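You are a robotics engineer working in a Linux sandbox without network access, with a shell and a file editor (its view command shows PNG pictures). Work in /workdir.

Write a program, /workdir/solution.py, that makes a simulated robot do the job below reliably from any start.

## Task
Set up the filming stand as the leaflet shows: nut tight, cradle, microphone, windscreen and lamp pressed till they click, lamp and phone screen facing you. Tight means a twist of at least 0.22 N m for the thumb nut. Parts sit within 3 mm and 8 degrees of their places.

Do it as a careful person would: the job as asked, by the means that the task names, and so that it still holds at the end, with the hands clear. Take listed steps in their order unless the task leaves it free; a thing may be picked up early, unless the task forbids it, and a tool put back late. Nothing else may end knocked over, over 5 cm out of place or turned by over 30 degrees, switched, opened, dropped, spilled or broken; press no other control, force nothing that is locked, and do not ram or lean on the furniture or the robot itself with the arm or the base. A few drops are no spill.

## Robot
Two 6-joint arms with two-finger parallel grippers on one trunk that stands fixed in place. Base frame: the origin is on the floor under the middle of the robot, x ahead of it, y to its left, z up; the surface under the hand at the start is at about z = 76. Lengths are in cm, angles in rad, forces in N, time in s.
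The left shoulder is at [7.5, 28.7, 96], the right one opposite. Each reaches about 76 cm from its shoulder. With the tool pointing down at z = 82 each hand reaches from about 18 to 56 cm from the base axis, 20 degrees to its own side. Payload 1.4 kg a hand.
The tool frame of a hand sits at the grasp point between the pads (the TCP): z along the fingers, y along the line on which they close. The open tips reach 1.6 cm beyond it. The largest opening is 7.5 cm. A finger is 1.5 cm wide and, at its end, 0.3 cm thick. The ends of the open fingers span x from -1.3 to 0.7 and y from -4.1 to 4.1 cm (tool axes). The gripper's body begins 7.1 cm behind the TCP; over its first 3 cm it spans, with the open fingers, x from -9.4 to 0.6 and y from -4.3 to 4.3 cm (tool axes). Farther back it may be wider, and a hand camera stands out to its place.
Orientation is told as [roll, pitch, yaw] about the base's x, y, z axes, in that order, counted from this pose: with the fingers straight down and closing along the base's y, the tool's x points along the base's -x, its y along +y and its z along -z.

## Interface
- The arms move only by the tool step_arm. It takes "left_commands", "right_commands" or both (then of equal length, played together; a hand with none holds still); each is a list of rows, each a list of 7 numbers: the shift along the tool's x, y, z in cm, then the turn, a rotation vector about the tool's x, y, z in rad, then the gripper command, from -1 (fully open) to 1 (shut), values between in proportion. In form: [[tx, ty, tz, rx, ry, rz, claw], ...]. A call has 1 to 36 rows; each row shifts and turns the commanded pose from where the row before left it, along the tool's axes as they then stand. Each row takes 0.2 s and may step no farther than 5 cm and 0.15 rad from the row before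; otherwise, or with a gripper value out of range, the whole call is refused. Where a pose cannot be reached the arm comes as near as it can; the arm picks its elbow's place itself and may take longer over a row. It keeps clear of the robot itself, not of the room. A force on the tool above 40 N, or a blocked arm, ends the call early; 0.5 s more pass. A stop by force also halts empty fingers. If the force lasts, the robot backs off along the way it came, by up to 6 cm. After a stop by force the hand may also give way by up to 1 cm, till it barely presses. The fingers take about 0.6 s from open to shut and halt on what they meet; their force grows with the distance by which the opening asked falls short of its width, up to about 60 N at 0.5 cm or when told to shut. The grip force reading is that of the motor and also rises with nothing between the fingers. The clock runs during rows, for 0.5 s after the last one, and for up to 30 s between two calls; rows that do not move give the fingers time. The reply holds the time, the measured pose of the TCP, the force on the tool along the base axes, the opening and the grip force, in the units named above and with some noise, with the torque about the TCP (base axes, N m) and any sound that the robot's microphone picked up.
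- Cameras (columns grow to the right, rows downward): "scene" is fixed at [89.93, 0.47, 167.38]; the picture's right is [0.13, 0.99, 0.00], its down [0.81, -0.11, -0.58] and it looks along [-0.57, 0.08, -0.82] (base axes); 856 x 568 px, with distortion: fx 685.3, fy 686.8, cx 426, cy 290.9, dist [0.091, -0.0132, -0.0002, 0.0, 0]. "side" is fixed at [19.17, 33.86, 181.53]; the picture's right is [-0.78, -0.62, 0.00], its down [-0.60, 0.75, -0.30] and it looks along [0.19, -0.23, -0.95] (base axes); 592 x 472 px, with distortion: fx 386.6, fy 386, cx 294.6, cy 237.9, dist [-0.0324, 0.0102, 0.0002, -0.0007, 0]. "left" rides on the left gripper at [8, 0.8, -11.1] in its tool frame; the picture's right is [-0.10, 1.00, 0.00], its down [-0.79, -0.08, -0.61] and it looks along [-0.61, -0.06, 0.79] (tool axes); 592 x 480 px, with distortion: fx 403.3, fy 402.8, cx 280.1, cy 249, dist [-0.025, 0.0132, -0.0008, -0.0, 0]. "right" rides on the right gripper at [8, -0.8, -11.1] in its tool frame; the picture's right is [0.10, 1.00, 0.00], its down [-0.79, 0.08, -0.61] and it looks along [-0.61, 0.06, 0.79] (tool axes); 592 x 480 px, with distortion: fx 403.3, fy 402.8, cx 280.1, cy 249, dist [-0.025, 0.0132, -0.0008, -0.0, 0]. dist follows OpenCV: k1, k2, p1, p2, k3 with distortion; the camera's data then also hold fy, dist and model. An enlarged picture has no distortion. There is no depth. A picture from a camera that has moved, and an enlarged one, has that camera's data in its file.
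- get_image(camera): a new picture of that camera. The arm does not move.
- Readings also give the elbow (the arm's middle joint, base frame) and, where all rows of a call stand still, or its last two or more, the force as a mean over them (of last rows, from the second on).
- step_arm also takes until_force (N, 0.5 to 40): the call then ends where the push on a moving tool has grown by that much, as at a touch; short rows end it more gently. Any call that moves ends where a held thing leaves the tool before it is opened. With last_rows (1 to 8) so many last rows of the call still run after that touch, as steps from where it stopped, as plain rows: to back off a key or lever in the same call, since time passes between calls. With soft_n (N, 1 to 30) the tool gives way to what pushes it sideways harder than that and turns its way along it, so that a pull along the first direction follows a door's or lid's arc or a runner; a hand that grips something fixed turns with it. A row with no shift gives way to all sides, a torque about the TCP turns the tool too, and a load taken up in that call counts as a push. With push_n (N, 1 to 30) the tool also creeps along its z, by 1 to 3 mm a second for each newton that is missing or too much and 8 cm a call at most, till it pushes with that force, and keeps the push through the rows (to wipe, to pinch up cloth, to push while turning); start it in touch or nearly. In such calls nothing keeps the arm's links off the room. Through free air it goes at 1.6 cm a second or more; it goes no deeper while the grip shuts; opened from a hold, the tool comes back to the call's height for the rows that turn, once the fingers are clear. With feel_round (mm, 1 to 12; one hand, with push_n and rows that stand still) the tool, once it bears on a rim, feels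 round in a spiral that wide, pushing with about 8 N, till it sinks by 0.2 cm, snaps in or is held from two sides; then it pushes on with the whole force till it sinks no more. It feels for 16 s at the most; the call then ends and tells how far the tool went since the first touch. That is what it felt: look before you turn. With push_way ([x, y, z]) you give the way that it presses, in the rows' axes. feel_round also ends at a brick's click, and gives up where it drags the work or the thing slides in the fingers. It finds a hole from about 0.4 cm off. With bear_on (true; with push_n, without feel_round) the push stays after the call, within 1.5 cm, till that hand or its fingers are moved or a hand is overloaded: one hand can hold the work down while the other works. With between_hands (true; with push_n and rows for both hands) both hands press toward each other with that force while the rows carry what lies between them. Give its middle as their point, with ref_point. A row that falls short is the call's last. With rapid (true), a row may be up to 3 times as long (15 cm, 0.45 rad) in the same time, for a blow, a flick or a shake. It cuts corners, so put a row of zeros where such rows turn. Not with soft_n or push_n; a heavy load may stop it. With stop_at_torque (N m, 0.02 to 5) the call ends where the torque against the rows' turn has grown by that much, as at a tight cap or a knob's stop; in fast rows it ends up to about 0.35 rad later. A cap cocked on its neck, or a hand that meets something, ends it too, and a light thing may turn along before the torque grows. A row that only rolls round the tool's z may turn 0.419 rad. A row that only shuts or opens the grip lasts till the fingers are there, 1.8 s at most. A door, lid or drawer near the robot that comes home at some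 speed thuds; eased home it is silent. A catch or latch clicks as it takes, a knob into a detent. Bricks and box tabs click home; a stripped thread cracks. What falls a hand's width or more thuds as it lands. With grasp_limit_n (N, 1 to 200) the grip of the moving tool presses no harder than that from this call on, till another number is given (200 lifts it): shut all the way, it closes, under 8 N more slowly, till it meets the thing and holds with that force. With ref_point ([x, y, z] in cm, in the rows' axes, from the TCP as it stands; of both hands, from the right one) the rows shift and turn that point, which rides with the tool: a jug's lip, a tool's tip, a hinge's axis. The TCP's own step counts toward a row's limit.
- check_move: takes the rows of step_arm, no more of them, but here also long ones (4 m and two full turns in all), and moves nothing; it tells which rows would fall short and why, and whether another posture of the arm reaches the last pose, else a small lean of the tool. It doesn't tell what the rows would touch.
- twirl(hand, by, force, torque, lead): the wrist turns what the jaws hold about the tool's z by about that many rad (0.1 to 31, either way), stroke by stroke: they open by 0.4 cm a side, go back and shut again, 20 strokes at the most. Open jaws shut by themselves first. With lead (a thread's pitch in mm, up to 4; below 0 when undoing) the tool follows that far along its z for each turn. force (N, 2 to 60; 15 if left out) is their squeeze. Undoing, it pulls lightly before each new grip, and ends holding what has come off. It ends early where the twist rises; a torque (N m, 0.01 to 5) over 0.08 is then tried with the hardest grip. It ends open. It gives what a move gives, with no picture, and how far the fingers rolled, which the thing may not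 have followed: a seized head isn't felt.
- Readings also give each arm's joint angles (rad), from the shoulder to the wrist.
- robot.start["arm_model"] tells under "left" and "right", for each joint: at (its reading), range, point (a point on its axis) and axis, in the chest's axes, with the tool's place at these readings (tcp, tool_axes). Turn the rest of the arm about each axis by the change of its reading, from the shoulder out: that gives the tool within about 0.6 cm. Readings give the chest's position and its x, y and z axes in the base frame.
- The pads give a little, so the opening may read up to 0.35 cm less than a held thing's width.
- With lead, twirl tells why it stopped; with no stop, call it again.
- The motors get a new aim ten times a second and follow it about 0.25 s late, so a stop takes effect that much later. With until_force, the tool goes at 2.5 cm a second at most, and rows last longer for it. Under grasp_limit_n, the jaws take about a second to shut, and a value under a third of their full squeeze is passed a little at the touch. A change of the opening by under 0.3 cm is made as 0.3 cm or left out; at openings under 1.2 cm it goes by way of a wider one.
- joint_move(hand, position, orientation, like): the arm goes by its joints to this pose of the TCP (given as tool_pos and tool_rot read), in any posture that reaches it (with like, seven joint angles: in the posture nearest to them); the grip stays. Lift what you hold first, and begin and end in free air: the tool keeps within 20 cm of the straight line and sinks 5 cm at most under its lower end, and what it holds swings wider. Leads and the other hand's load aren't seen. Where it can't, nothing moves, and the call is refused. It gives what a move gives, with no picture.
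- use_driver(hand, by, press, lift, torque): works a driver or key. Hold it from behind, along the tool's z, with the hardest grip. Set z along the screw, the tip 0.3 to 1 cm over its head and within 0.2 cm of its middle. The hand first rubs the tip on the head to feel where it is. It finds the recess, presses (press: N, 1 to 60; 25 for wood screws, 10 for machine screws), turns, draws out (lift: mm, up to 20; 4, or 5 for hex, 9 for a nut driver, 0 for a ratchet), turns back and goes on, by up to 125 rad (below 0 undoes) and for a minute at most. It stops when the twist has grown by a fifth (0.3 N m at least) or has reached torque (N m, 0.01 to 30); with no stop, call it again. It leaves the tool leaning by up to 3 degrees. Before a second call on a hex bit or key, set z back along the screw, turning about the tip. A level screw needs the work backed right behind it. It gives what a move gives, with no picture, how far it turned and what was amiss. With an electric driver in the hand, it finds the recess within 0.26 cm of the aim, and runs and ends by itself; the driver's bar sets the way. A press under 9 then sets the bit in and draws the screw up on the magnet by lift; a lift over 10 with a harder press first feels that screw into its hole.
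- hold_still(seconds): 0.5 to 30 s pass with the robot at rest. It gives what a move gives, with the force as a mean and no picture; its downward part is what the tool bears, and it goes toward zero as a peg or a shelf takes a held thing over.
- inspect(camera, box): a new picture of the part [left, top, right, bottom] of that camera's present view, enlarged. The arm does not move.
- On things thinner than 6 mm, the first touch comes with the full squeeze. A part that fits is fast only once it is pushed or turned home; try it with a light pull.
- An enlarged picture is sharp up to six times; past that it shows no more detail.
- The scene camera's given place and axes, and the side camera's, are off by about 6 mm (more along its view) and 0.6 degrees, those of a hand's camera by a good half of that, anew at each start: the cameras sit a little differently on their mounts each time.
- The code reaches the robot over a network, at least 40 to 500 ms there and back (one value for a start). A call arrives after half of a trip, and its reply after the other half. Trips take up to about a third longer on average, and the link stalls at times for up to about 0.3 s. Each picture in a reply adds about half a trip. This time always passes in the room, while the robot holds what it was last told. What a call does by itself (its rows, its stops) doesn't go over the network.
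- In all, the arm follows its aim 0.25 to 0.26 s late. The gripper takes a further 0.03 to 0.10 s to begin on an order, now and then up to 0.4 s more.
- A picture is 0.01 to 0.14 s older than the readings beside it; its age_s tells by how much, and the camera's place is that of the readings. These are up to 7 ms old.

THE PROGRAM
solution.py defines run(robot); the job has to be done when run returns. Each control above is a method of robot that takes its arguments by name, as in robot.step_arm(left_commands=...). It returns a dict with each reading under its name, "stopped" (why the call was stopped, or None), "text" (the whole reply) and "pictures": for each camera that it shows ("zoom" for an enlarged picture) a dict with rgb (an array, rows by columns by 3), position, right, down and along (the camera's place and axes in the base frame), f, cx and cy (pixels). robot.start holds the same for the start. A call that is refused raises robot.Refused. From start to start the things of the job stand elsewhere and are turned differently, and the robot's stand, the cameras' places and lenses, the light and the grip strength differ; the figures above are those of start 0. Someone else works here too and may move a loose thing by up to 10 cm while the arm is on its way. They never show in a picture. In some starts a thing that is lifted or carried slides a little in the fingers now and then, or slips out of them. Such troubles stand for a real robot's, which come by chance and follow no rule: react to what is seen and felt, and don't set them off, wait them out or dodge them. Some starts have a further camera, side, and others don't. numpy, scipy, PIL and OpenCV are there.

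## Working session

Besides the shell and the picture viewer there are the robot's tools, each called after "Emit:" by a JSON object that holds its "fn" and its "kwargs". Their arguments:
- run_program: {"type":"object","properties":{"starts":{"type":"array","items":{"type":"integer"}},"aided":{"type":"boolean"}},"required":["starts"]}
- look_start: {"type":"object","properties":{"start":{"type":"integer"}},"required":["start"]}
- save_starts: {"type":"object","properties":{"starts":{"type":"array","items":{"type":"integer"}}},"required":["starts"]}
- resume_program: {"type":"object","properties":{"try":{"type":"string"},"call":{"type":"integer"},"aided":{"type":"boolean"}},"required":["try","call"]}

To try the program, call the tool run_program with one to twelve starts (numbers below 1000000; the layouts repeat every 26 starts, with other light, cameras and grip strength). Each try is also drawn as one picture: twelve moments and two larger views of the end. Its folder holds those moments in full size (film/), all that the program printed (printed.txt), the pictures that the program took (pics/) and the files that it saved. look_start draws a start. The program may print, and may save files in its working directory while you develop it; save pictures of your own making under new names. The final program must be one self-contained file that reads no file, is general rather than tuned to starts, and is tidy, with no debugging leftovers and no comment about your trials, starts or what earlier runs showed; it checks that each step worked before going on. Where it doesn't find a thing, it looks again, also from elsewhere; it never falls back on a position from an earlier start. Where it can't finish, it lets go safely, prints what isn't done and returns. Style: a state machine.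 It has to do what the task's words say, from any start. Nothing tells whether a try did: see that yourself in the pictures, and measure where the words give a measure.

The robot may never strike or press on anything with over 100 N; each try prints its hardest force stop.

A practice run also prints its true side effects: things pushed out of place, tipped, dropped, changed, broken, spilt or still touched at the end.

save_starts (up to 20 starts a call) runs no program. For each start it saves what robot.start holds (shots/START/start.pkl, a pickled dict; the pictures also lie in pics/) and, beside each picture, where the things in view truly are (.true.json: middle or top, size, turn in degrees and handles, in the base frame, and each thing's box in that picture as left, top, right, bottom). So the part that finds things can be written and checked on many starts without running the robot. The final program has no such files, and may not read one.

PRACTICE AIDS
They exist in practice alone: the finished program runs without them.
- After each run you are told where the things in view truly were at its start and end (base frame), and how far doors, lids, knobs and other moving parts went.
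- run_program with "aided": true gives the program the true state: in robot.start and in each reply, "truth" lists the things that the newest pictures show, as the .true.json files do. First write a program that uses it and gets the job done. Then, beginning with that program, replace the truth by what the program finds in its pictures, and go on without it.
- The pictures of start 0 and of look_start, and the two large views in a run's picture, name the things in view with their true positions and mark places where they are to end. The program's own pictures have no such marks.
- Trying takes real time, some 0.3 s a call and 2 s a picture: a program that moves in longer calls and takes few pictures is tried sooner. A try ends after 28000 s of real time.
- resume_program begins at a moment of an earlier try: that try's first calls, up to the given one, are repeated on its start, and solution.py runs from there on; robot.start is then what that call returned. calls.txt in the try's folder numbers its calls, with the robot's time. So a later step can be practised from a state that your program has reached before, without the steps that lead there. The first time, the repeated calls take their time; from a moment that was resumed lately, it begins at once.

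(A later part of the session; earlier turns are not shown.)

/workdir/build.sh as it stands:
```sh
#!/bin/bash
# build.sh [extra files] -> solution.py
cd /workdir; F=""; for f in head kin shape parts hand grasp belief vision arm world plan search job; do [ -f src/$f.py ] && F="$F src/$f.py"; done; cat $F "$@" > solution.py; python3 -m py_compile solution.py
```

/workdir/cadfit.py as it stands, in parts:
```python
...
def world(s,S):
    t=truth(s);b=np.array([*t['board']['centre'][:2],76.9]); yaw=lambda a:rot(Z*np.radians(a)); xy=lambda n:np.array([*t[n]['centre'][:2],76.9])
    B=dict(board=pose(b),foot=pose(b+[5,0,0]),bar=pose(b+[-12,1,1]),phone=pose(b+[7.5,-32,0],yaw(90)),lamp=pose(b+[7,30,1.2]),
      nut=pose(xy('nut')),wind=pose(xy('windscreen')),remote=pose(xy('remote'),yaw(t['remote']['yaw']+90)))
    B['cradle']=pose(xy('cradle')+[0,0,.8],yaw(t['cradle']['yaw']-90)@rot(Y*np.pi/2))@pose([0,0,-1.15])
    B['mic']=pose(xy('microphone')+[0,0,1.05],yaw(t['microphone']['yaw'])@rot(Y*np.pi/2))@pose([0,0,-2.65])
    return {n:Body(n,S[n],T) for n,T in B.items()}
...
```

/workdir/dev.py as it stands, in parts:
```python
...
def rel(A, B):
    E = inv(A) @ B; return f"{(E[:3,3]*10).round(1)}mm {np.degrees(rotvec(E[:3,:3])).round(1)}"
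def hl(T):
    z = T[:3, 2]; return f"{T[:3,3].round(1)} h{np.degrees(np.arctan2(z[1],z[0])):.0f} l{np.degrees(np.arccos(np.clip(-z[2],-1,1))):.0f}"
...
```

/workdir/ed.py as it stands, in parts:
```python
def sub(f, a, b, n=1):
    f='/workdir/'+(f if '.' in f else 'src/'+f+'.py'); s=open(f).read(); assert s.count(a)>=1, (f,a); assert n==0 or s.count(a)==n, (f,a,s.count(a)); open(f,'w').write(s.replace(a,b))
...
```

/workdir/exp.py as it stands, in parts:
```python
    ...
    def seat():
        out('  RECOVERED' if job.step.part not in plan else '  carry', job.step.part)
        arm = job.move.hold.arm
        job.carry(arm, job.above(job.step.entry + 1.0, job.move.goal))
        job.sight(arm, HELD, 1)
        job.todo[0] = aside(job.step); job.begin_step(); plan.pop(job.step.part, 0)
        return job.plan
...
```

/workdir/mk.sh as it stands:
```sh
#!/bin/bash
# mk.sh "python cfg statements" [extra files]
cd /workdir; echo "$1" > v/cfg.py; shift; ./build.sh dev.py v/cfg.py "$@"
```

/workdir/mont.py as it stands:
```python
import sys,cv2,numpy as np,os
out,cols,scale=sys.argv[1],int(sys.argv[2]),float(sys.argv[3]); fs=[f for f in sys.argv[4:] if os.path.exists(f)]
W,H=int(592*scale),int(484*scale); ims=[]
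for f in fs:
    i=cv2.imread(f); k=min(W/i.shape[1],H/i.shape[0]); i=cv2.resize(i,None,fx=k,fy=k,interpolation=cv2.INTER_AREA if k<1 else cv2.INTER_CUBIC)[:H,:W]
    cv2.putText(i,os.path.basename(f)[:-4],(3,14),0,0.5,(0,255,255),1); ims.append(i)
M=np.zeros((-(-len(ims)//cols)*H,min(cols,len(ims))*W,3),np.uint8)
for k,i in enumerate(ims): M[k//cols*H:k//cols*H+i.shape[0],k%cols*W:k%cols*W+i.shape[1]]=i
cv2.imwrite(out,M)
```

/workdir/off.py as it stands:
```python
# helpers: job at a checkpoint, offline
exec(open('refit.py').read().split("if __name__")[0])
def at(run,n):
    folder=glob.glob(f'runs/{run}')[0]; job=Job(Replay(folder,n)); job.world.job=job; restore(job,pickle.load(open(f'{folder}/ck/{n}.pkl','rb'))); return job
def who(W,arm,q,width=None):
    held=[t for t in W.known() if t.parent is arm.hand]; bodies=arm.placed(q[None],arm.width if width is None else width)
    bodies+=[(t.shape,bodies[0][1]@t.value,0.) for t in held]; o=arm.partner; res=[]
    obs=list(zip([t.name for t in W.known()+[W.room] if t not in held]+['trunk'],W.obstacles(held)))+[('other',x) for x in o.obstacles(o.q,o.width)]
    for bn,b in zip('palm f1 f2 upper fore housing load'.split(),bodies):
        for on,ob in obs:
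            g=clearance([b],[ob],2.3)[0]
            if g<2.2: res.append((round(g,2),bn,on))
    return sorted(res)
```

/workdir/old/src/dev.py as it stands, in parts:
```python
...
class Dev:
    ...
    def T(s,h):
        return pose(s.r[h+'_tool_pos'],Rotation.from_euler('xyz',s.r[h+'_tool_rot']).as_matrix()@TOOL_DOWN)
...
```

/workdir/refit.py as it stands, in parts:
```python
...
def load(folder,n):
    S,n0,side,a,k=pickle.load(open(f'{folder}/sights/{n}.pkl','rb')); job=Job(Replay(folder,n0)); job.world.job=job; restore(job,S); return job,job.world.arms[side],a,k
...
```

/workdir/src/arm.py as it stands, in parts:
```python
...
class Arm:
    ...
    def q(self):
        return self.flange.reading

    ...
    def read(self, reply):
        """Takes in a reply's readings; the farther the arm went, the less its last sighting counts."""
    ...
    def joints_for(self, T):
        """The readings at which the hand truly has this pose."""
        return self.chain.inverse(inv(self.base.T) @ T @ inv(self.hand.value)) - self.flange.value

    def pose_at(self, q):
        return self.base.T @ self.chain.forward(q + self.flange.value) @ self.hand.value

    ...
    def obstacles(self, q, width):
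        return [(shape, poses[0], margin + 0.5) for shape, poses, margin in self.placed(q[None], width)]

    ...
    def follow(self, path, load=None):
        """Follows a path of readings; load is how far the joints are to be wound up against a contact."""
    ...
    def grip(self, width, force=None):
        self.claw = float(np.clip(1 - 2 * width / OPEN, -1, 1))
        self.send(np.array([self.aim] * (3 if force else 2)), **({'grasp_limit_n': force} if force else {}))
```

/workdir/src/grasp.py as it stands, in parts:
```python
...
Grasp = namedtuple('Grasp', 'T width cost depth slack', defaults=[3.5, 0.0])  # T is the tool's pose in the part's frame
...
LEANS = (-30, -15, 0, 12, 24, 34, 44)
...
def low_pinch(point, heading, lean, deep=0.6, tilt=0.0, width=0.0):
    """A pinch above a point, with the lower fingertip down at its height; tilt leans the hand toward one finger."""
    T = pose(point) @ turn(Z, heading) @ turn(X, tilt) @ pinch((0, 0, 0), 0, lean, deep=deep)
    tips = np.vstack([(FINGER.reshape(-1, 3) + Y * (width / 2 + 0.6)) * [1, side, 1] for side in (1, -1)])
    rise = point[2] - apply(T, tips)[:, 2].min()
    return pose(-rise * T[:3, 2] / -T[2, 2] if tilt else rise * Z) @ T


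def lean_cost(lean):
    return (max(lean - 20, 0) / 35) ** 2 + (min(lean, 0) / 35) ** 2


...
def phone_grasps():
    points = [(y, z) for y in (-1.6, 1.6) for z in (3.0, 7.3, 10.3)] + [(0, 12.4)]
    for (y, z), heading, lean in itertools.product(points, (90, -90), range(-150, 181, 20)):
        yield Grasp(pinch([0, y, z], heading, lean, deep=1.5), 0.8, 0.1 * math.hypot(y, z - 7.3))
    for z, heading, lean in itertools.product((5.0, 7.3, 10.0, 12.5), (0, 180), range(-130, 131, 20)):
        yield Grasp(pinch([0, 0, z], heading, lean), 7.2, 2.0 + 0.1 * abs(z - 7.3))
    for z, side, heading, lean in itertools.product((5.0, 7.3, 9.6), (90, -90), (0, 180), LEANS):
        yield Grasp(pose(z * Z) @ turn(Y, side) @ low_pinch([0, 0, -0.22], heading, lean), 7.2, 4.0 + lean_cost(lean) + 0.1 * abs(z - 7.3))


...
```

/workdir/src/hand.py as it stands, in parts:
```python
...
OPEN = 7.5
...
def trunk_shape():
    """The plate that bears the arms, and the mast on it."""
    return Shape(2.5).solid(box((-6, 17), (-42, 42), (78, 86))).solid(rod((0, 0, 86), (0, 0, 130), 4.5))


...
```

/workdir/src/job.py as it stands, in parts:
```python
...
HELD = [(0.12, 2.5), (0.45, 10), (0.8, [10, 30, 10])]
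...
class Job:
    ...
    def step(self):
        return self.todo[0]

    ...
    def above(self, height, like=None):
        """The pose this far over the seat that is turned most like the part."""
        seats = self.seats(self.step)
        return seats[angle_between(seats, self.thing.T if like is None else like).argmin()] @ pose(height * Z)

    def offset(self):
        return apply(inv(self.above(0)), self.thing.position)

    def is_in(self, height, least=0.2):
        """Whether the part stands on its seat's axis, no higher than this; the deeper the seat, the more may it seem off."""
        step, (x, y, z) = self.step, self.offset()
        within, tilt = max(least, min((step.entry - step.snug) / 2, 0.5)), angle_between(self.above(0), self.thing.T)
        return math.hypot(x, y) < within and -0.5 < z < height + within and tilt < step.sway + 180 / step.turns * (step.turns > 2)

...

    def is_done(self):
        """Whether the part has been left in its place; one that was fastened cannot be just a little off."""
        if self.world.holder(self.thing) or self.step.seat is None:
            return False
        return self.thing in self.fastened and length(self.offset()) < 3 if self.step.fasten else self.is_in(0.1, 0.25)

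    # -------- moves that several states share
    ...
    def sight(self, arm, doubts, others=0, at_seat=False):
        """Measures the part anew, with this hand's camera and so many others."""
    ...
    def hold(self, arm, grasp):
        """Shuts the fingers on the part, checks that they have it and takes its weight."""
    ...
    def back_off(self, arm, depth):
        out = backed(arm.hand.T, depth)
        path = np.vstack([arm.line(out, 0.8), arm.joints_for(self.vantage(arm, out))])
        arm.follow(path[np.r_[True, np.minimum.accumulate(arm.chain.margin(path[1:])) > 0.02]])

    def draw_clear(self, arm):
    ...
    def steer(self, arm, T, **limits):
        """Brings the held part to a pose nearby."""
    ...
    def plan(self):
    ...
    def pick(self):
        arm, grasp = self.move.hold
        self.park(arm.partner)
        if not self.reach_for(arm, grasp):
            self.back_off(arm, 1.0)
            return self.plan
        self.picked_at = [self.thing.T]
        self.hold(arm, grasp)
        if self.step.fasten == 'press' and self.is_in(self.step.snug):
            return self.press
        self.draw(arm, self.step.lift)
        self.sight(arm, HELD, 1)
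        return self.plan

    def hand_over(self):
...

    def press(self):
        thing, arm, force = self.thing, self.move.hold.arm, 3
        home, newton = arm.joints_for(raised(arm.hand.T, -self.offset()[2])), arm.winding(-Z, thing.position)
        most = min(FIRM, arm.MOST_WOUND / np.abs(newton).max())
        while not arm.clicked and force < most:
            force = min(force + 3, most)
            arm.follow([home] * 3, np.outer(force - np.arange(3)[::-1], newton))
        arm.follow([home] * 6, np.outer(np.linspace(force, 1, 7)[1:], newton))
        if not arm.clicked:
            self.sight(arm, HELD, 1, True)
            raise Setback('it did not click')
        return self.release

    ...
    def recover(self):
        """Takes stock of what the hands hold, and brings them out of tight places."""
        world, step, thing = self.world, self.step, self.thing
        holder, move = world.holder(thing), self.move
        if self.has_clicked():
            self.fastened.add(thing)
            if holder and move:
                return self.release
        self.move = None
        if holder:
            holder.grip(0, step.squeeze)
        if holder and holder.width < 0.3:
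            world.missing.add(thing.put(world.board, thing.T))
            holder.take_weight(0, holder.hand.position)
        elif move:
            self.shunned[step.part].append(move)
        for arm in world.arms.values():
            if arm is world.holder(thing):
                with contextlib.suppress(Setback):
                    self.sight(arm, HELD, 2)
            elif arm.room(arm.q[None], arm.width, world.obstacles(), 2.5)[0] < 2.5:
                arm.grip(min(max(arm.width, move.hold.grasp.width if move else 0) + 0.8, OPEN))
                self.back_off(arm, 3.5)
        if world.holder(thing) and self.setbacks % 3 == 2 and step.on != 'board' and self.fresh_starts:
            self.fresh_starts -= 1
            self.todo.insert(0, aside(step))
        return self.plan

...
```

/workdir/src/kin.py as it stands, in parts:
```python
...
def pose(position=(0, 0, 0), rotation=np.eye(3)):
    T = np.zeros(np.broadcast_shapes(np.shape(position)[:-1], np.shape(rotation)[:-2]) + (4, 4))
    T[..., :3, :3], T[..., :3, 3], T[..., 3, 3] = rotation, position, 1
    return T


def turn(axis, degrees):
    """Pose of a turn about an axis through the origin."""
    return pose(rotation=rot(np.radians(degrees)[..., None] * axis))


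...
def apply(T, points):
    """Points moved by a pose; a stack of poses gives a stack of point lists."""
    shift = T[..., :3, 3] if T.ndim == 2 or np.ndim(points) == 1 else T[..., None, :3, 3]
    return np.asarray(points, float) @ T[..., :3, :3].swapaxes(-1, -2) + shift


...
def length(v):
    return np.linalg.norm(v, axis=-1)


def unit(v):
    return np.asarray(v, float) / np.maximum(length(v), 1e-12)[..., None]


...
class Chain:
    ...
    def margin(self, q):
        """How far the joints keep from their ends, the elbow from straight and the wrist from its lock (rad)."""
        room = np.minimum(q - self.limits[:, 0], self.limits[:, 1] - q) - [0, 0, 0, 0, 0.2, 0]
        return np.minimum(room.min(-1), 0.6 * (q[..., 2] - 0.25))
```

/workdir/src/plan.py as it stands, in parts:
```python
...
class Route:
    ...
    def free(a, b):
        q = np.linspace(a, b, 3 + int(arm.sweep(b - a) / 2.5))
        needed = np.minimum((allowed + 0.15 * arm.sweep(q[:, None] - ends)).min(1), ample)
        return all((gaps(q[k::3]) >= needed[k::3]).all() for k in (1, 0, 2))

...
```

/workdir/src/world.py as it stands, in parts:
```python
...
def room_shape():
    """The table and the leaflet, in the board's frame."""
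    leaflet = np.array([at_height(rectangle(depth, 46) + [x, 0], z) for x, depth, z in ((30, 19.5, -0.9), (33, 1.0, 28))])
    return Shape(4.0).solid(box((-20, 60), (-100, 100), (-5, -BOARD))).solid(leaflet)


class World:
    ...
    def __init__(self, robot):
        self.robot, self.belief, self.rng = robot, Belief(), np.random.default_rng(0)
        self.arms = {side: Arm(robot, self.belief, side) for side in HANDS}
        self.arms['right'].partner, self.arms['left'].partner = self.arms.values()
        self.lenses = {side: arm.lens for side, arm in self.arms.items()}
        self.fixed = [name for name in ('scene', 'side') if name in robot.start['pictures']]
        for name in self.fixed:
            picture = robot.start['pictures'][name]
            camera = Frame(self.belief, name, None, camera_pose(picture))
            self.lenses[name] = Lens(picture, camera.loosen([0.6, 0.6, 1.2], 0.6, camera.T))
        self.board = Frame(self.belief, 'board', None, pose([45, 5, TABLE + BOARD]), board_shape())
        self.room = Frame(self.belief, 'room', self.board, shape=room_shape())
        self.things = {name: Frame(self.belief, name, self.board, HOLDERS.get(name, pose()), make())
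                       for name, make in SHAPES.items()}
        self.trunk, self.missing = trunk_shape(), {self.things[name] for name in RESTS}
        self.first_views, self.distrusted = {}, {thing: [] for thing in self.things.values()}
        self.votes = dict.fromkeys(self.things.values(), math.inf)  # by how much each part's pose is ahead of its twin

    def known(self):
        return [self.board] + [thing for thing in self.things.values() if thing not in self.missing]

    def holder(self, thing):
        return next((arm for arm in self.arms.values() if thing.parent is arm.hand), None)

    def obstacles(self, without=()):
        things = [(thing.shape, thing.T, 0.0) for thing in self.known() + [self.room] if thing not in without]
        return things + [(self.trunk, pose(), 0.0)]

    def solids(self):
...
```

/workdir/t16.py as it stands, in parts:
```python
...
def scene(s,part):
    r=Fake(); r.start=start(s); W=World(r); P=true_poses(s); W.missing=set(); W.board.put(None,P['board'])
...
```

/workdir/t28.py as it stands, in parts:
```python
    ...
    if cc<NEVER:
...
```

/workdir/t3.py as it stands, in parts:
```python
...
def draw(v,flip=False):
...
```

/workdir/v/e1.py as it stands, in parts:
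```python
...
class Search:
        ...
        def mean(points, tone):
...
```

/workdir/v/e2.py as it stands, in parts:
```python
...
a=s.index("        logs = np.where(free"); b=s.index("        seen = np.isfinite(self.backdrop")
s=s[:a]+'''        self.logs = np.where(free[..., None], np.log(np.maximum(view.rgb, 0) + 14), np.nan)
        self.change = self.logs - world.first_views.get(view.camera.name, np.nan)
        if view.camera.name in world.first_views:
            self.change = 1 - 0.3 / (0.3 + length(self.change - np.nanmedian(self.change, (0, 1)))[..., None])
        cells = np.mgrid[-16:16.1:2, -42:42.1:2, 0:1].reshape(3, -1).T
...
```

```bash
cd /workdir; for r in runs/03[3-7]*; do n=$(grep -n " phone release" $r/log.txt | tail -1 | cut -d: -f1); [ -n "$n" ] && echo "$(basename $r) $(sed -n "$((n-1))p" $r/log.txt | grep -o 'toseat.*' | sed 's/ sd .*//; s/  */ /g') => $(sed -n "$n,$((n+4))p" $r/log.txt | grep 'see phone' | head -1| grep -o 'toseat.*' | sed 's/ sd .*//; s/  */ /g') $(head -$n $r/log.txt | grep route | tail -1 | sed 's/  */ /g' | cut -c8-30)"; done; tail -12 runs/037_start76/log.txt | cut -c1-150; cat runs/037_start76/printed.txt | tail -20; ls runs/037_start76/ov | tail -5
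```

```text
033_start18 toseat [ 2.4 -0.5 1. ]mm [ 0.1 -0.4 -0.5] => toseat [ 0.4 -0.9 -0. ]mm [-0. 1.4 -0.9] R7.2[-0.6 -0. 7.9] [ 43
033_start22 toseat [ 1. -0.1 1.7]mm [ 0.1 -0.1 0.2] => toseat [ 0.2 0.4 -0. ]mm [ 0.4 -1. 0.2] L7.2[-0.5 0.1 7. ] [33.
033_start23 toseat [ 1.9 -0.1 3. ]mm [-0.3 -0.2 1.2] => toseat [ 0. -0.1 0.8]mm [-0.1 0.9 1. ] L7.2[-0.6 0. 7.1] [32.9
033_start25 toseat [-0.2 0.5 -1.7]mm [-0. 0.1 -0.6] => toseat [-0.7 0.1 -0.1]mm [ 1.4 0.1 -1. ] L0.8[-0.1 1.8 7.1] [ 42
033_start29 toseat [ 1.3 -0.3 2.6]mm [-0.1 0.1 -0.2] => toseat [-0.4 -0.2 -0.2]mm [ 0.4 0. -0.5] L7.2[-0.3 0. 7. ] [ 39.
033_start30 toseat [4.7 0.2 1.2]mm [-0.2 -1.2 0.1] => toseat [0.8 0.3 1.1]mm [-0.5 1.4 -0.6] R7.2[-0.6 -0. 7.9] [ 52
033_start35 toseat [ 2. -2.6 4.8]mm [-0.2 -0.3 -0.6] => toseat [ 0.2 -0.4 0.2]mm [-0.1 -2.6 -0.4] R7.2[-0.7 -0. 9.9] [ 32
033_start43 toseat [3.4 0.5 1.6]mm [ 0.2 -1.6 -0.2] => toseat [0.8 0.4 1.2]mm [-0.2 1.4 -0.7] R7.2[-0.8 -0. 7.6] [ 54
033_start45 toseat [3.1 0.2 1.6]mm [ 0.2 0.2 -0.7] => toseat [ 0.3 -0.3 -0.1]mm [-0.2 0.4 -0.1] R7.2[-0.9 0. 10.2] [ 37
034_start0 toseat [ 3.1 0.7 -1. ]mm [ 0.5 -0.1 -0.1] =>  R7.2[-0.3 -0. 7.9] [50.
034_start10 toseat [1.1 1.1 1.2]mm [ 0.3 -0.5 -0.4] =>  R0.8[ 0.1 -0.5 12.2] [ 
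034_start18 toseat [-1.8 -0.3 2. ]mm [-0.2 0.1 -0.3] =>  R0.8[-0.1 2. 10. ] [ 44
034_start7 toseat [ 0.8 -0.3 0.4]mm [ 0.1 -0.6 -0.1] =>  R0.8[-0.1 2. 10.5] [ 33
035_start52 toseat [2.7 0.9 1. ]mm [ 0.6 -0.7 0.2] => toseat [0.6 0.7 0.9]mm [0.1 0.8 0.5] R7.2[-0.7 -0. 7.6] [ 50
035_start53 toseat [2.3 0.2 0.7]mm [ 0. -0.5 -0.3] => toseat [ 0.7 0.6 -0. ]mm [-0. 0.4 -0.6] R7.2[-0.5 -0. 7.9] [ 49
035_start55 toseat [1.4 0.6 2.2]mm [-0. -0.6 -0.2] => toseat [0.1 0.5 0.3]mm [-0.1 -0.5 0.1] L7.2[-0.5 0. 4.7] [ 41.
035_start56 toseat [2.5 0.4 1.7]mm [ 0. -0.9 0.1] => toseat [0.4 0.4 0.7]mm [-0.1 1.3 1.5] R7.2[-0.7 0.1 7.8] [ 53
035_start57 toseat [-1.1 0.8 1.7]mm [-0.2 0.4 -0.4] => toseat [-0.8 0. -0. ]mm [ 0.1 0.2 -0.3] L0.8[-0. 1.9 7. ] [ 42.
035_start58 toseat [0.9 0.2 1.7]mm [ 0.5 -0.3 0.1] => toseat [0.5 0.4 0.8]mm [-0. -0.2 0.1] L7.2[-0.6 0. 4.7] [35.7
035_start59 toseat [-0.3 0.1 2.3]mm [ 0.1 -0. 0. ] => toseat [-0.2 -0.2 -0.1]mm [ 0.3 0. -0.3] L7.2[-0.6 0. 4.8] [35.4
035_start60 toseat [2.6 0.3 0.9]mm [ 0.1 -0.8 0.3] => toseat [-0. -0. 0.]mm [-0.9 0.3 -0.5] L0.8[-0. 0.2 12. ] [ 48
035_start62 toseat [ 1.8 -0. 2.6]mm [-0. -0.3 0.5] => toseat [0.3 0.9 0.8]mm [-0.4 -0. 0.8] L7.2[-1.6 0. 7. ] [ 42.
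035_start63 toseat [0.8 0.3 2.2]mm [-0.1 -0.4 0.1] => toseat [0.2 0.1 0.7]mm [-0.2 0.1 1. ] L7.2[-0.5 0. 4.8] [35.5
036_start64 toseat [1.7 0.1 1.2]mm [-0.1 -0.2 -0.2] => toseat [2. 0.1 0. ]mm [-0. -0.2 -4.4] R7.2[-0.5 -0. 7.7] [ 49
036_start66 toseat [ 1. -0.2 2.8]mm [-0.1 0.1 -0.1] => toseat [0.1 0.5 0.6]mm [0. 0.1 0.1] L7.2[-1.5 0. 7. ] [ 43.
036_start67 toseat [0.9 0.3 2.3]mm [-0.1 -0. 0.3] => toseat [0.5 0.4 0.2]mm [0. 0.4 1. ] L7.2[-0.8 -0. 4.6] [35.
036_start68 toseat [1.1 0.3 2.4]mm [ 0.4 -0.8 -0. ] => toseat [ 0.7 -0.1 1.1]mm [-0.1 0.5 -0.3] R7.2[-0.4 0.1 5.2] [ 54
036_start70 toseat [1.9 0.3 1.2]mm [-0. -0.3 0.1] => toseat [0.5 0.2 0. ]mm [ 0. 0.8 -0.3] R7.2[-0.5 0. 8. ] [ 42.
036_start71 toseat [1.7 0.9 2.9]mm [-0.5 -0. -0.3] => toseat [-0.4 0.6 -0.1]mm [ 0.2 0.7 -0.5] L7.2[-0.7 0. 4.8] [35.3
036_start72 toseat [ 2.7 -0.3 0.6]mm [-0. 0. -0.4] => toseat [ 0.7 -0.1 -0.1]mm [ 0. 0.8 -0.7] R7.2[-0.5 -0. 7.8] [ 48
036_start73 toseat [1. 0.6 2.1]mm [ 0.3 0.1 -0.6] => toseat [-0.1 0.3 0. ]mm [-0.4 0.7 0.2] R7.2[-1. -0. 9.9] [ 37.
036_start74 toseat [ 1.7 -0.5 2.6]mm [-0.3 -0.1 0.8] => toseat [ 1. -0.1 0.3]mm [ 0.2 -0.3 0.3] L7.2[-0.6 0. 4.8] [35.4
037_start54 toseat [2.1 0.9 1.2]mm [ 0. -0.3 0.3] => toseat [ 0.6 0.8 -0. ]mm [-0.2 0.3 -1.1] R7.2[-0.5 -0. 7.6] [ 49
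037_start65 toseat [2.6 1.3 1.2]mm [ 0.3 -0.8 -0. ] => toseat [1.1 0.8 1.2]mm [-0.3 0.7 -0.4] R7.2[-0.3 0. 7.6] [ 49.
037_start75 toseat [1.5 0.4 2.1]mm [ 0. 0. -1.] => toseat [0.4 0.6 0.8]mm [-0.2 -0.3 0.7] L7.2[-0.5 0. 4.7] [35.4
037_start76 toseat [1.2 0.1 0.2]mm [-0.8 -0.3 -0.1] => toseat [ 0.7 0.3 -0.1]mm [ 0.1 -3.5 -0.8] R7.2[-0.5 -0. 7.7] [ 44
037_start77 toseat [-0.8 2.1 -1.4]mm [0.6 0.3 0.1] => toseat [0.2 0. 0.1]mm [ 1.2 -0.2 0.7] L0.8[0. 2. 7.3] [ 42.3 
037_start82 toseat [1.5 1.3 1.5]mm [ 0.4 -0.5 -0.1] => toseat [0.6 0.4 1.2]mm [-0. 0.9 0.6] R7.2[-0.3 0. 7.5] [ 53.
037_start83 toseat [0.8 2. 3.8]mm [0.1 0. 0.4] => toseat [ 0.5 -0. 0.1]mm [-0. -1.5 -0.5] L0.8[-0. 1.9 7.2] [ 42.
037_start94 toseat [3.4 0.2 3.6]mm [-0. -1.1 -4.2] => toseat [ 0.5 -0. 1.2]mm [0.2 1.6 1.2] R7.2[-0.5 -0. 5.8] [ 54
    492 push rows 3 F [ 2.1  3.1 -2.5] M [ 0.1  -0.21 -0.25] w 2.18 off [ 0.2 -0.9 -0. ]
  496 see lamp 0.64 [right:0.80 left:0.78] toseat [ 0.2 -0.5  0. ]mm [-0.4 -0.1  0.2] sd [0.32 0.51 0.23]
== 496 - check clock 1141 real 2279 cpu 192 mem 372
  503 see remote 0.89 v168 [left:0.73 right:0.71 scene:0.67 side:0.70]
  503 see bar 0.84 vinf [left:0.73 right:0.71 scene:0.67 side:0.70]
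  503 see nut 0.84 [left:0.73 right:0.71 scene:0.67 side:0.70]
  503 see cradle 0.63 v151 [left:0.73 right:0.71 scene:0.67 side:0.70]
  503 see microphone 0.77 v168 [left:0.73 right:0.71 scene:0.67 side:0.70]
  503 see windscreen 0.84 [left:0.73 right:0.71 scene:0.67 side:0.70]
  503 see phone 0.71 [left:0.73 right:0.71 scene:0.67 side:0.70]
  503 see lamp 0.70 [left:0.73 right:0.71 scene:0.67 side:0.70]
== 503 end clock 1158 real 2308 cpu 201 mem 372
nut: stopped in row 25 (right hand): the held thing left the tool; the commanded pose is now the measured one
The stand is set up.
0496_right.jpg
0503_left.jpg
0503_right.jpg
0503_scene.jpg
0503_side.jpg
```

```bash
cd /workdir; cat refit.py | head -30; cat > t31.py <<'E'
exec(open('off.py').read())
job=at('037_start76',496); W=job.world
for n in ('foot','bar','cradle','phone'): print(n,rel(pose(W.things[n].position),W.things[n].T),apply(W.things[n].T,W.things[n].shape.middle))
E
python3 t31.py; python3 mont.py v/m.png 3 0.9 runs/037_start76/ov/0503_{left,right,scene}* runs/037_start76/ov/0450* runs/037_start76/ov/0446*
```

```text
# refit.py run n... : replays Job.sight offline; overlays to v/ov
exec(open('tools.py').read())
_d=open('dev.py').read(); exec(_d[:_d.index('_sight = Job.sight')].replace("def overlay(","def overlay2(").replace("overlay(v, W","overlay2(v, W").replace("'ov'","'v/ov'").replace("f'ov/","f'v/ov/"))
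out=print
class Replay:
    def __init__(s,folder,n): s.folder,s.n,s.start,s.Refused=folder,n,pickle.load(open(f'{folder}/start.pkl','rb')),Exception
    def pic(s):
        s.n+=1; p=pickle.load(open(f'{s.folder}/raw/{s.n}.pkl','rb')); p['rgb']=cv2.imdecode(p['rgb'],1); return p
    def inspect(s,camera,box): return dict(pictures=dict(zoom=s.pic()))
    def get_image(s,camera): return dict(pictures={camera:s.pic()})
def load(folder,n):
    S,n0,side,a,k=pickle.load(open(f'{folder}/sights/{n}.pkl','rb')); job=Job(Replay(folder,n0)); job.world.job=job; restore(job,S); return job,job.world.arms[side],a,k
if __name__=='__main__':
    folder=glob.glob(f'runs/{sys.argv[1]}*')[0]
    for n in sys.argv[2:]:
        job,arm,a,k=load(folder,n); job.move=Move(Hold(arm,Grasp(pose(),0,0)),None,0,None)
        try: job.sight(arm,*a,**k)
        except Setback: pass
foot [0. 0. 0.]mm [ 0.2  0.5 -0.8] [42.08 -0.4  82.3 ]
bar [0. 0. 0.]mm [ 0.1  0.5 -1.3] [44.86 -2.44 83.1 ]
cradle [0. 0. 0.]mm [-0.2 -0.6 -1.2] [ 44.51 -13.96  84.76]
phone [0. 0. 0.]mm [-0.1 -5.2 -0.8] [ 43.98 -13.94  91.42]
```

View /workdir/v/m.png

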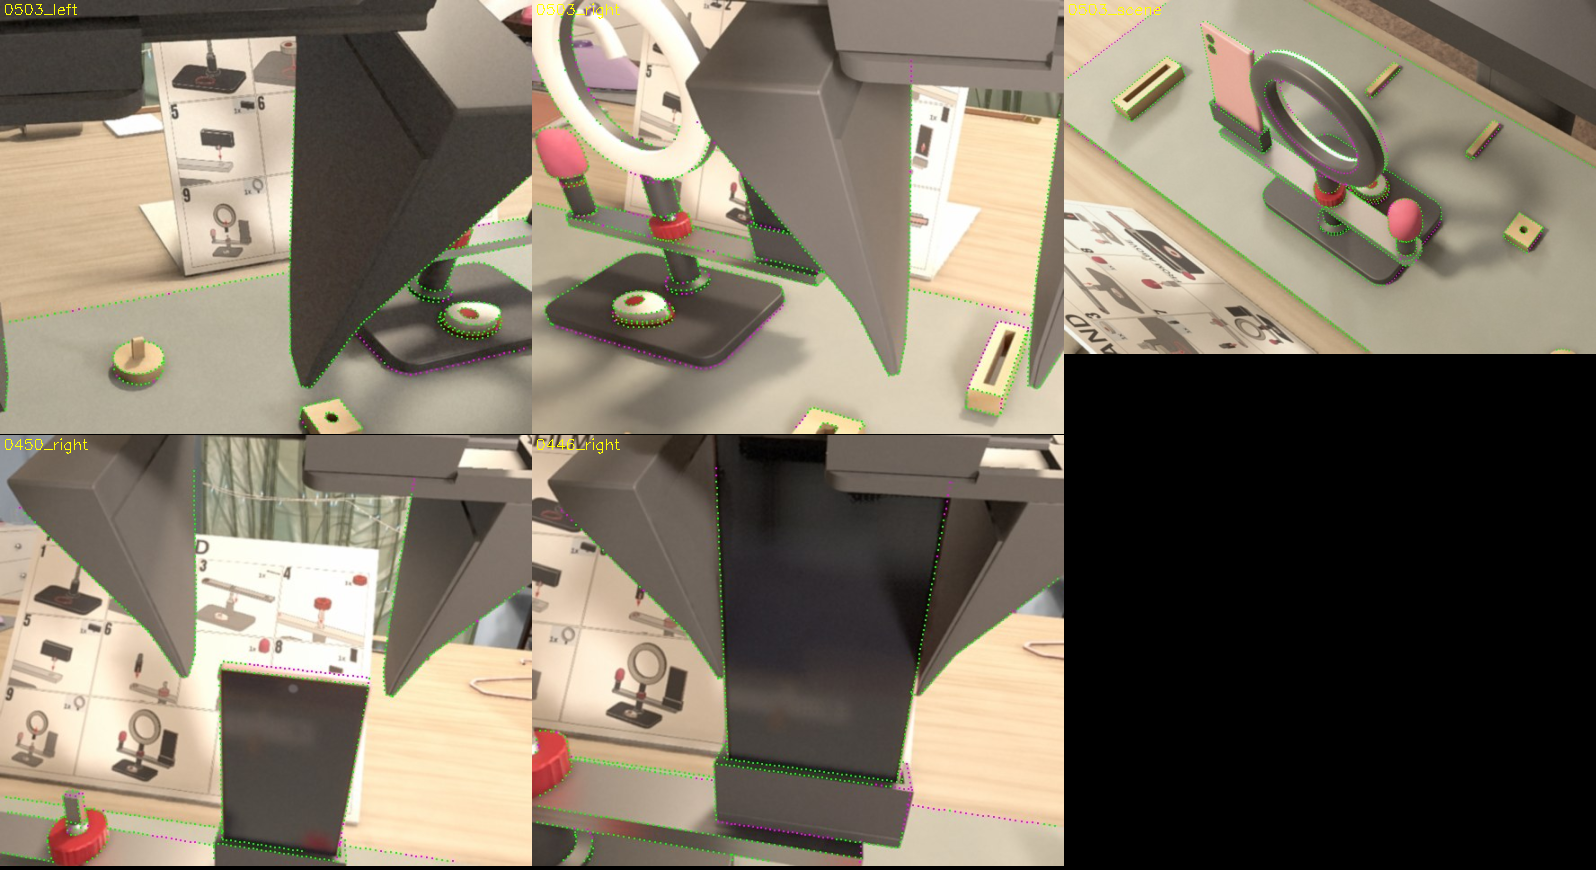

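```bash
cd /workdir; cp -r src src_bak11; cat ed.py; cat > v/e105.py <<'E'
exec(open('ed.py').read())
sub('job', '''    def is_done(self):
        """Whether the part has been left in its place; one that was fastened cannot be just a little off."""
        if self.world.holder(self.thing) or self.step.seat is None:
            return False
        return self.thing in self.fastened and length(self.offset()) < 3 if self.step.fasten else self.is_in(0.1, 0.25)
''', '''    def is_laid_in(self):
        """Whether a part that needs no fastening is down in its seat."""
        return not self.step.fasten and self.step.seat is not None and self.is_in(0.1, 0.25)

    def is_done(self):
        """Whether the part has been left in its place, and upright; one that was fastened cannot be just a little off."""
        thing = self.thing
        if self.world.holder(thing):
            return False
        if self.step.fasten:
            return thing in self.fastened and length(self.offset()) < 3
        return self.is_laid_in() and thing.shape.middle[2] * length((thing.T - self.above(0))[:3, 2]) < 0.26 + 0.1 * self.setbacks
''')
sub('job', '''        arm.follow(path[np.r_[True, np.minimum.accumulate(arm.chain.margin(path[1:])) > 0.02]])
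''', '''        free = (arm.chain.margin(path) > 0.02) & (arm.room(path, arm.width, [self.world.trunk], 1.0) > -0.2)
        arm.follow(path[np.r_[True, np.logical_and.accumulate(free[1:])]])

    def escape(self, arm):
        """Takes an empty hand out of a tight place, on the straight way that leaves it the most room."""
        back = -arm.hand.T[:3, 2]
        ways = unit([back, back + Z, Z, Z + X, 0 * Z])
        paths = arm.joints_for(pose(ways[:, None] * np.linspace(0.7, 3.5, 5)[:, None]) @ arm.hand.T)
        room = np.array([arm.room(q, arm.width, self.world.obstacles(), 2.5) - 5 * (arm.chain.margin(q) < 0.02) for q in paths])
        arm.follow(paths[np.argmax(room.min(1) + room.mean(1) / 2 + ways @ back)])
''')
sub('job', '''            return self.press
        self.draw(arm, self.step.lift)
''', '''            return self.press
        if self.is_laid_in():
            return self.straighten
        self.draw(arm, self.step.lift)
''')
sub('job', '''    def press(self):
''', '''    def straighten(self):
        arm = self.move.hold.arm
        self.sight(arm, HELD, 1, True)
        self.steer(arm, self.above(0.1), degrees=0.8)
        return self.release

    def press(self):
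''')
sub('job', '''            if arm is world.holder(thing):
                with contextlib.suppress(Setback):
                    self.sight(arm, HELD, 2)
            elif arm.room(arm.q[None], arm.width, world.obstacles(), 2.5)[0] < 2.5:
                arm.grip(min(max(arm.width, move.hold.grasp.width if move else 0) + 0.8, OPEN))
                self.back_off(arm, 3.5)
''', '''            with contextlib.suppress(Setback):
                if arm is world.holder(thing):
                    self.sight(arm, HELD, 2)
                elif arm.room(arm.q[None], arm.width, world.obstacles(), 2.5)[0] < 2.5:
                    arm.grip(min(max(arm.width, move.hold.grasp.width if move else 0) + 0.8, OPEN))
                    self.escape(arm)
''')
sub('world', "self.trunk, self.missing = trunk_shape(), {", "self.trunk, self.missing = (trunk_shape(), pose(), 0.0), {")
sub('world', '''        things = [(thing.shape, thing.T, 0.0) for thing in self.known() + [self.room] if thing not in without]
        return things + [(self.trunk, pose(), 0.0)]
''', '''        return [(thing.shape, thing.T, 0.0) for thing in self.known() + [self.room] if thing not in without] + [self.trunk]
''')
sub('grasp', "itertools.product((5.0, 7.3, 9.6), (90, -90), (0, 180), LEANS):\n        yield Grasp(pose(z * Z) @ turn(Y, side) @ low_pinch([0, 0, -0.22], heading, lean), 7.2, 4.0 + lean_cost(lean) + 0.1 * abs(z - 7.3))",
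 "itertools.product((2.4, 5.0, 7.3, 9.6, 12.2), (90, -90), (0, 180), LEANS):\n        cost = 4.0 + lean_cost(lean) + 0.06 * (z - 7.3) ** 2\n        yield Grasp(pose(z * Z) @ turn(Y, side) @ low_pinch([0, 0, -0.22], heading, lean), 7.2, cost)")
E
python3 v/e105.py && ./mk.sh pass && python3 t28.py 037_start69 617 | grep -v "l89\|l90" | cut -c1-200; grep -n "trunk" src/*.py *.py | grep -v "^solution" | cut -c1-140; sed -n '/^def clearance/,$p' src/shape.py
```

```text
def sub(f, a, b, n=1):
    f='/workdir/'+(f if '.' in f else 'src/'+f+'.py'); s=open(f).read(); assert s.count(a)>=1, (f,a); assert n==0 or s.count(a)==n, (f,a,s.count(a)); open(f,'w').write(s.replace(a,b))
def redef(f, name, text):
    """replace a def (method or function) by new text"""
    import re
    f='/workdir/'+(f if '.' in f else 'src/'+f+'.py'); L=open(f).read().split('\n')
    idx=[i for i,l in enumerate(L) if re.match(r'\s*(def|class) '+name+r'\b',l) and (len(l)-len(l.lstrip()))==(len(text)-len(text.lstrip(' ')))]
    assert len(idx)==1,(name,idx); i=idx[0]; ind=len(L[i])-len(L[i].lstrip()); j=i+1
    while j<len(L) and (not L[j].strip() or len(L[j])-len(L[j].lstrip())>ind): j+=1
    while not L[j-1].strip(): j-=1
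    open(f,'w').write('\n'.join(L[:i]+text.rstrip('\n').split('\n')+L[j:]))
[ 32.3 -29.3  -0.5] [-0.94  0.35  0.01] [47.56  9.69 76.56]
right [ 72.2 -16.9  76.1] h-21 l59 2.0 0.8 False [(-2.53, 'palm', 'room'), (-2.04, 'f1', 'room'), (-0.93, 'palm', 'board')]
right [ 69.7 -15.9  76.2] h-21 l59 2.3 0.6 False [(-2.55, 'palm', 'room'), (-2.17, 'f1', 'room'), (-0.91, 'palm', 'board')]
right [ 69.7 -15.9  75.9] h-21 l79 2.3 0.5 False [(-2.54, 'palm', 'room'), (-1.98, 'f1', 'room'), (-1.61, 'palm', 'cradle')]
right [ 67.4 -15.1  76.2] h-21 l59 2.5 0.5 False [(-2.54, 'palm', 'room'), (-1.64, 'f1', 'room'), (-0.91, 'palm', 'board')]
right [ 67.4 -15.1  75.9] h-21 l79 2.5 0.5 False [(-2.53, 'palm', 'room'), (-1.49, 'f1', 'room'), (-1.49, 'housing', 'cradle')]
right [ 67.6 -15.1  77.4] h-21 l43 5.9 1.1 False [(-1.86, 'f1', 'room'), (0.26, 'f2', 'room'), (0.84, 'f2', 'board')]
386 32
src/hand.py:32:def trunk_shape():
src/job.py:201:        free = (arm.chain.margin(path) > 0.02) & (arm.room(path, arm.width, [self.world.trunk], 1.0) > -0.2)
src/world.py:45:        self.trunk, self.missing = (trunk_shape(), pose(), 0.0), {self.things[name] for name in RESTS}
src/world.py:56:        return [(thing.shape, thing.T, 0.0) for thing in self.known() + [self.room] if thing not in without] + [self.trunk]
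off.py:8:    obs=list(zip([t.name for t in W.known()+[W.room] if t not in held]+['trunk'],W.obstacles(held)))+[('other',x) for x in o.obstac
def clearance(bodies, obstacles, most):
    """The least gap, beyond their margins, between moving bodies and obstacles (each a shape, poses and a margin)."""
    gaps = np.full(len(bodies[0][1]), float(most))
    for other, place, spare in obstacles:
        back = inv(place)
        for shape, poses, margin in bodies:
            gaps = np.minimum(gaps, other.gap(shape, back @ poses, most + margin + spare) - margin - spare)
    return gaps
```

```bash
cd /workdir; python3 mont.py v/m.png 3 0.9 runs/037_start69/ov/0606* runs/037_start69/ov/0604_scene.jpg; python3 - <<'E'
import json,glob
for f in sorted(glob.glob('/workdir/shots/*/pics/*scene.true.json'))[:26]:
    d=json.load(open(f)); d=d if isinstance(d,list) else d.get('things',d)
    L=[t for t in d if 'leaflet' in json.dumps(t)[:80] or 'board' in json.dumps(t)[:60] or 'mat' in json.dumps(t)[:40]]
    print(f.split('/')[3],[{k:v for k,v in t.items() if k!='box'} for t in L])
E
```

```text
0 [{'name': 'filming stand work board', 'centre': [42.0, 10.0, 78.0], 'size': [86.0, 34.0, 4.1], 'yaw': -90.0, 'tilt': 0, 'foot_top_z': [76.0, 80.1]}]
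1 [{'name': 'filming stand work board', 'centre': [42.0, 5.0, 78.0], 'size': [86.0, 34.0, 4.1], 'yaw': -90.0, 'tilt': 0, 'foot_top_z': [76.0, 80.1]}]
10 [{'name': 'filming stand work board', 'centre': [52.0, 0.0, 78.0], 'size': [86.0, 34.0, 4.1], 'yaw': -90.0, 'tilt': 0, 'foot_top_z': [76.0, 80.1]}]
11 [{'name': 'filming stand work board', 'centre': [52.0, 5.0, 78.0], 'size': [86.0, 34.0, 4.1], 'yaw': -90.0, 'tilt': 0, 'foot_top_z': [76.0, 80.1]}]
12 [{'name': 'filming stand work board', 'centre': [42.0, 5.0, 78.0], 'size': [86.0, 34.0, 4.1], 'yaw': -90.0, 'tilt': 0, 'foot_top_z': [76.0, 80.1]}]
13 [{'name': 'filming stand work board', 'centre': [42.0, 10.0, 78.0], 'size': [86.0, 34.0, 4.1], 'yaw': -90.0, 'tilt': 0, 'foot_top_z': [76.0, 80.1]}, {'name': 'leaflet', 'centre': [72.0, 10.0, 89.3], 'size': [42.0, 19.3, 26.5], 'yaw': -90.0, 'tilt': 0, 'foot_top_z': [76.0, 102.5]}]
14 [{'name': 'filming stand work board', 'centre': [52.0, 0.0, 78.0], 'size': [86.0, 34.0, 4.1], 'yaw': -90.0, 'tilt': 0, 'foot_top_z': [76.0, 80.1]}]
15 [{'name': 'filming stand work board', 'centre': [47.0, 0.0, 78.0], 'size': [86.0, 34.0, 4.1], 'yaw': -90.0, 'tilt': 0, 'foot_top_z': [76.0, 80.1]}]
16 [{'name': 'filming stand work board', 'centre': [47.0, 10.0, 78.0], 'size': [86.0, 34.0, 4.1], 'yaw': -90.0, 'tilt': 0, 'foot_top_z': [76.0, 80.1]}]
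17 [{'name': 'filming stand work board', 'centre': [47.0, 10.0, 78.0], 'size': [86.0, 34.0, 4.1], 'yaw': -90.0, 'tilt': 0, 'foot_top_z': [76.0, 80.1]}]
18 [{'name': 'filming stand work board', 'centre': [37.0, 0.0, 78.0], 'size': [86.0, 34.0, 4.1], 'yaw': -90.0, 'tilt': 0, 'foot_top_z': [76.0, 80.1]}, {'name': 'leaflet', 'centre': [67.0, 0.0, 89.3], 'size': [42.0, 19.3, 26.5], 'yaw': -90.0, 'tilt': 0, 'foot_top_z': [76.0, 102.5]}]
19 [{'name': 'filming stand work board', 'centre': [47.0, -5.0, 78.0], 'size': [86.0, 34.0, 4.1], 'yaw': -90.0, 'tilt': 0, 'foot_top_z': [76.0, 80.1]}]
2 [{'name': 'filming stand work board', 'centre': [42.0, 10.0, 78.0], 'size': [86.0, 34.0, 4.1], 'yaw': -90.0, 'tilt': 0, 'foot_top_z': [76.0, 80.1]}, {'name': 'leaflet', 'centre': [72.0, 10.0, 89.3], 'size': [42.0, 19.3, 26.5], 'yaw': -90.0, 'tilt': 0, 'foot_top_z': [76.0, 102.5]}]
20 [{'name': 'filming stand work board', 'centre': [42.0, 0.0, 78.0], 'size': [86.0, 34.0, 4.1], 'yaw': -90.0, 'tilt': 0, 'foot_top_z': [76.0, 80.1]}]
21 [{'name': 'filming stand work board', 'centre': [52.0, 5.0, 78.0], 'size': [86.0, 34.0, 4.1], 'yaw': -90.0, 'tilt': 0, 'foot_top_z': [76.0, 80.1]}]
22 [{'name': 'filming stand work board', 'centre': [42.0, -5.0, 78.0], 'size': [86.0, 34.0, 4.1], 'yaw': -90.0, 'tilt': 0, 'foot_top_z': [76.0, 80.1]}]
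23 [{'name': 'filming stand work board', 'centre': [42.0, -5.0, 78.0], 'size': [86.0, 34.0, 4.1], 'yaw': -90.0, 'tilt': 0, 'foot_top_z': [76.0, 80.1]}]
24 [{'name': 'filming stand work board', 'centre': [37.0, 0.0, 78.0], 'size': [86.0, 34.0, 4.1], 'yaw': -90.0, 'tilt': 0, 'foot_top_z': [76.0, 80.1]}, {'name': 'leaflet', 'centre': [67.0, 0.0, 89.3], 'size': [42.0, 19.3, 26.5], 'yaw': -90.0, 'tilt': 0, 'foot_top_z': [76.0, 102.5]}]
25 [{'name': 'filming stand work board', 'centre': [37.0, 15.0, 78.0], 'size': [86.0, 34.0, 4.1], 'yaw': -90.0, 'tilt': 0, 'foot_top_z': [76.0, 80.1]}, {'name': 'leaflet', 'centre': [67.0, 15.0, 89.3], 'size': [42.0, 19.3, 26.5], 'yaw': -90.0, 'tilt': 0, 'foot_top_z': [76.0, 102.5]}]
3 [{'name': 'filming stand work board', 'centre': [42.0, 0.0, 78.0], 'size': [86.0, 34.0, 4.1], 'yaw': -90.0, 'tilt': 0, 'foot_top_z': [76.0, 80.1]}]
4 [{'name': 'filming stand work board', 'centre': [47.0, 10.0, 78.0], 'size': [86.0, 34.0, 4.1], 'yaw': -90.0, 'tilt': 0, 'foot_top_z': [76.0, 80.1]}]
5 [{'name': 'filming stand work board', 'centre': [37.0, 15.0, 78.0], 'size': [86.0, 34.0, 4.1], 'yaw': -90.0, 'tilt': 0, 'foot_top_z': [76.0, 80.1]}, {'name': 'leaflet', 'centre': [67.0, 15.0, 89.3], 'size': [42.0, 19.3, 26.5], 'yaw': -90.0, 'tilt': 0, 'foot_top_z': [76.0, 102.5]}]
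6 [{'name': 'filming stand work board', 'centre': [42.0, -5.0, 78.0], 'size': [86.0, 34.0, 4.1], 'yaw': -90.0, 'tilt': 0, 'foot_top_z': [76.0, 80.1]}]
7 [{'name': 'filming stand work board', 'centre': [47.0, 5.0, 78.0], 'size': [86.0, 34.0, 4.1], 'yaw': -90.0, 'tilt': 0, 'foot_top_z': [76.0, 80.1]}]
8 [{'name': 'filming stand work board', 'centre': [42.0, 15.0, 78.0], 'size': [86.0, 34.0, 4.1], 'yaw': -90.0, 'tilt': 0, 'foot_top_z': [76.0, 80.1]}, {'name': 'leaflet', 'centre': [72.0, 15.0, 89.3], 'size': [42.0, 19.3, 26.5], 'yaw': -90.0, 'tilt': 0, 'foot_top_z': [76.0, 102.5]}]
9 [{'name': 'filming stand work board', 'centre': [47.0, 5.0, 78.0], 'size': [86.0, 34.0, 4.1], 'yaw': -90.0, 'tilt': 0, 'foot_top_z': [76.0, 80.1]}]
```

View /workdir/v/m.png

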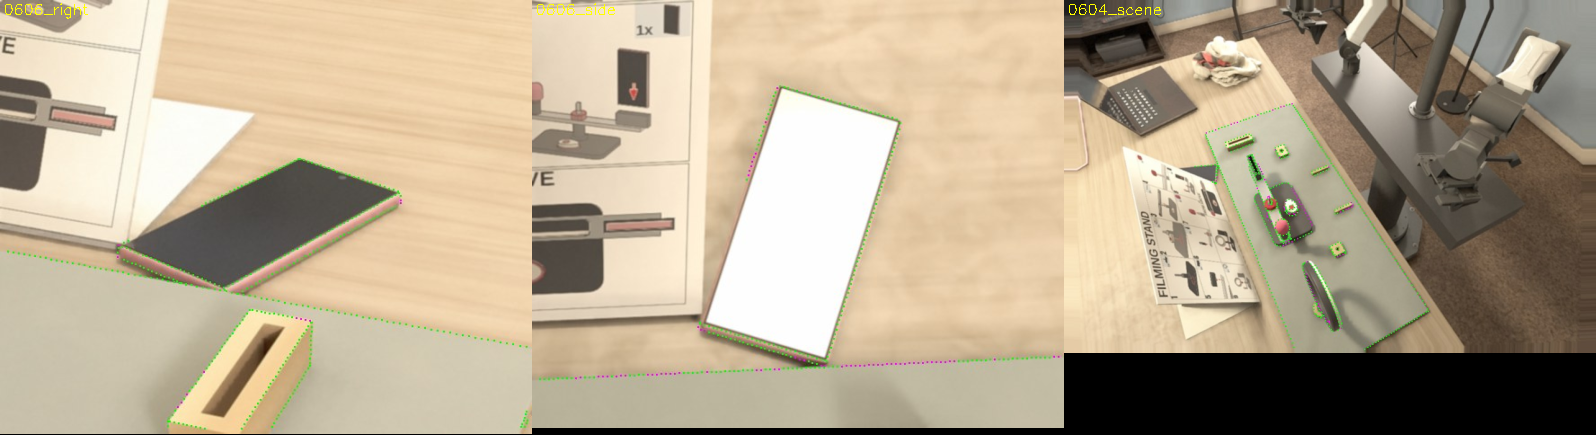

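```bash
cd /workdir; sed -i 's/rectangle(depth, 46)/rectangle(depth, 42.6)/' src/world.py; ./mk.sh pass; cat > t31.py <<'E'
exec(open('off.py').read())
job=at('037_start69',606); W=job.world
print(job.plan())
for n in (49,53):
    job=at('037_start61',n); W=job.world; a=W.arms['right']; a.follow=lambda p,*k: print(hl(a.hand.T),'->',hl(a.pose_at(p[-1])),a.room(p,a.width,W.obstacles(),2.5))
    job.escape(a); job.back_off(a,3.5)
E
python3 t31.py; grep -n "^49\|^50\|^48" runs/037_start61/calls.txt | cut -c1-100; head -3 runs/037_start61/calls.txt
```

```text
<bound method Job.search of <__main__.Job object at 0x7f683f784ad0>>
[ 34.8 -24.2  80.7] h-6 l44 -> [ 37.3 -24.2  83.1] h-6 l44 [1.91 2.41 2.5  2.5  2.5 ]
[ 34.8 -24.2  80.7] h-6 l44 -> [ 33.4 -24.   82.2] h-6 l44 [ 0.93  0.45 -0.04]
[ 32.8 -24.   83. ] h-5 l45 -> [ 35.3 -24.   85.4] h-5 l45 [-0.11  0.38  0.88  1.33  1.75]
[ 32.8 -24.   83. ] h-5 l45 -> [ 32.3 -24.   83.4] h-5 l45 [-1.1]
48:48 116.0 s inspect
49:49 116.2 s inspect
50:50 120.6 s step_arm
1 13.5 s step_arm
2 17.5 s step_arm
3 17.6 s get_image
```

```bash
cd /workdir; ./mk.sh "CFG.update(resume=('/workdir/runs/037_start61',49), state='recover', stop_at=('bar','pick'))"
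```

```text
(no output)
```

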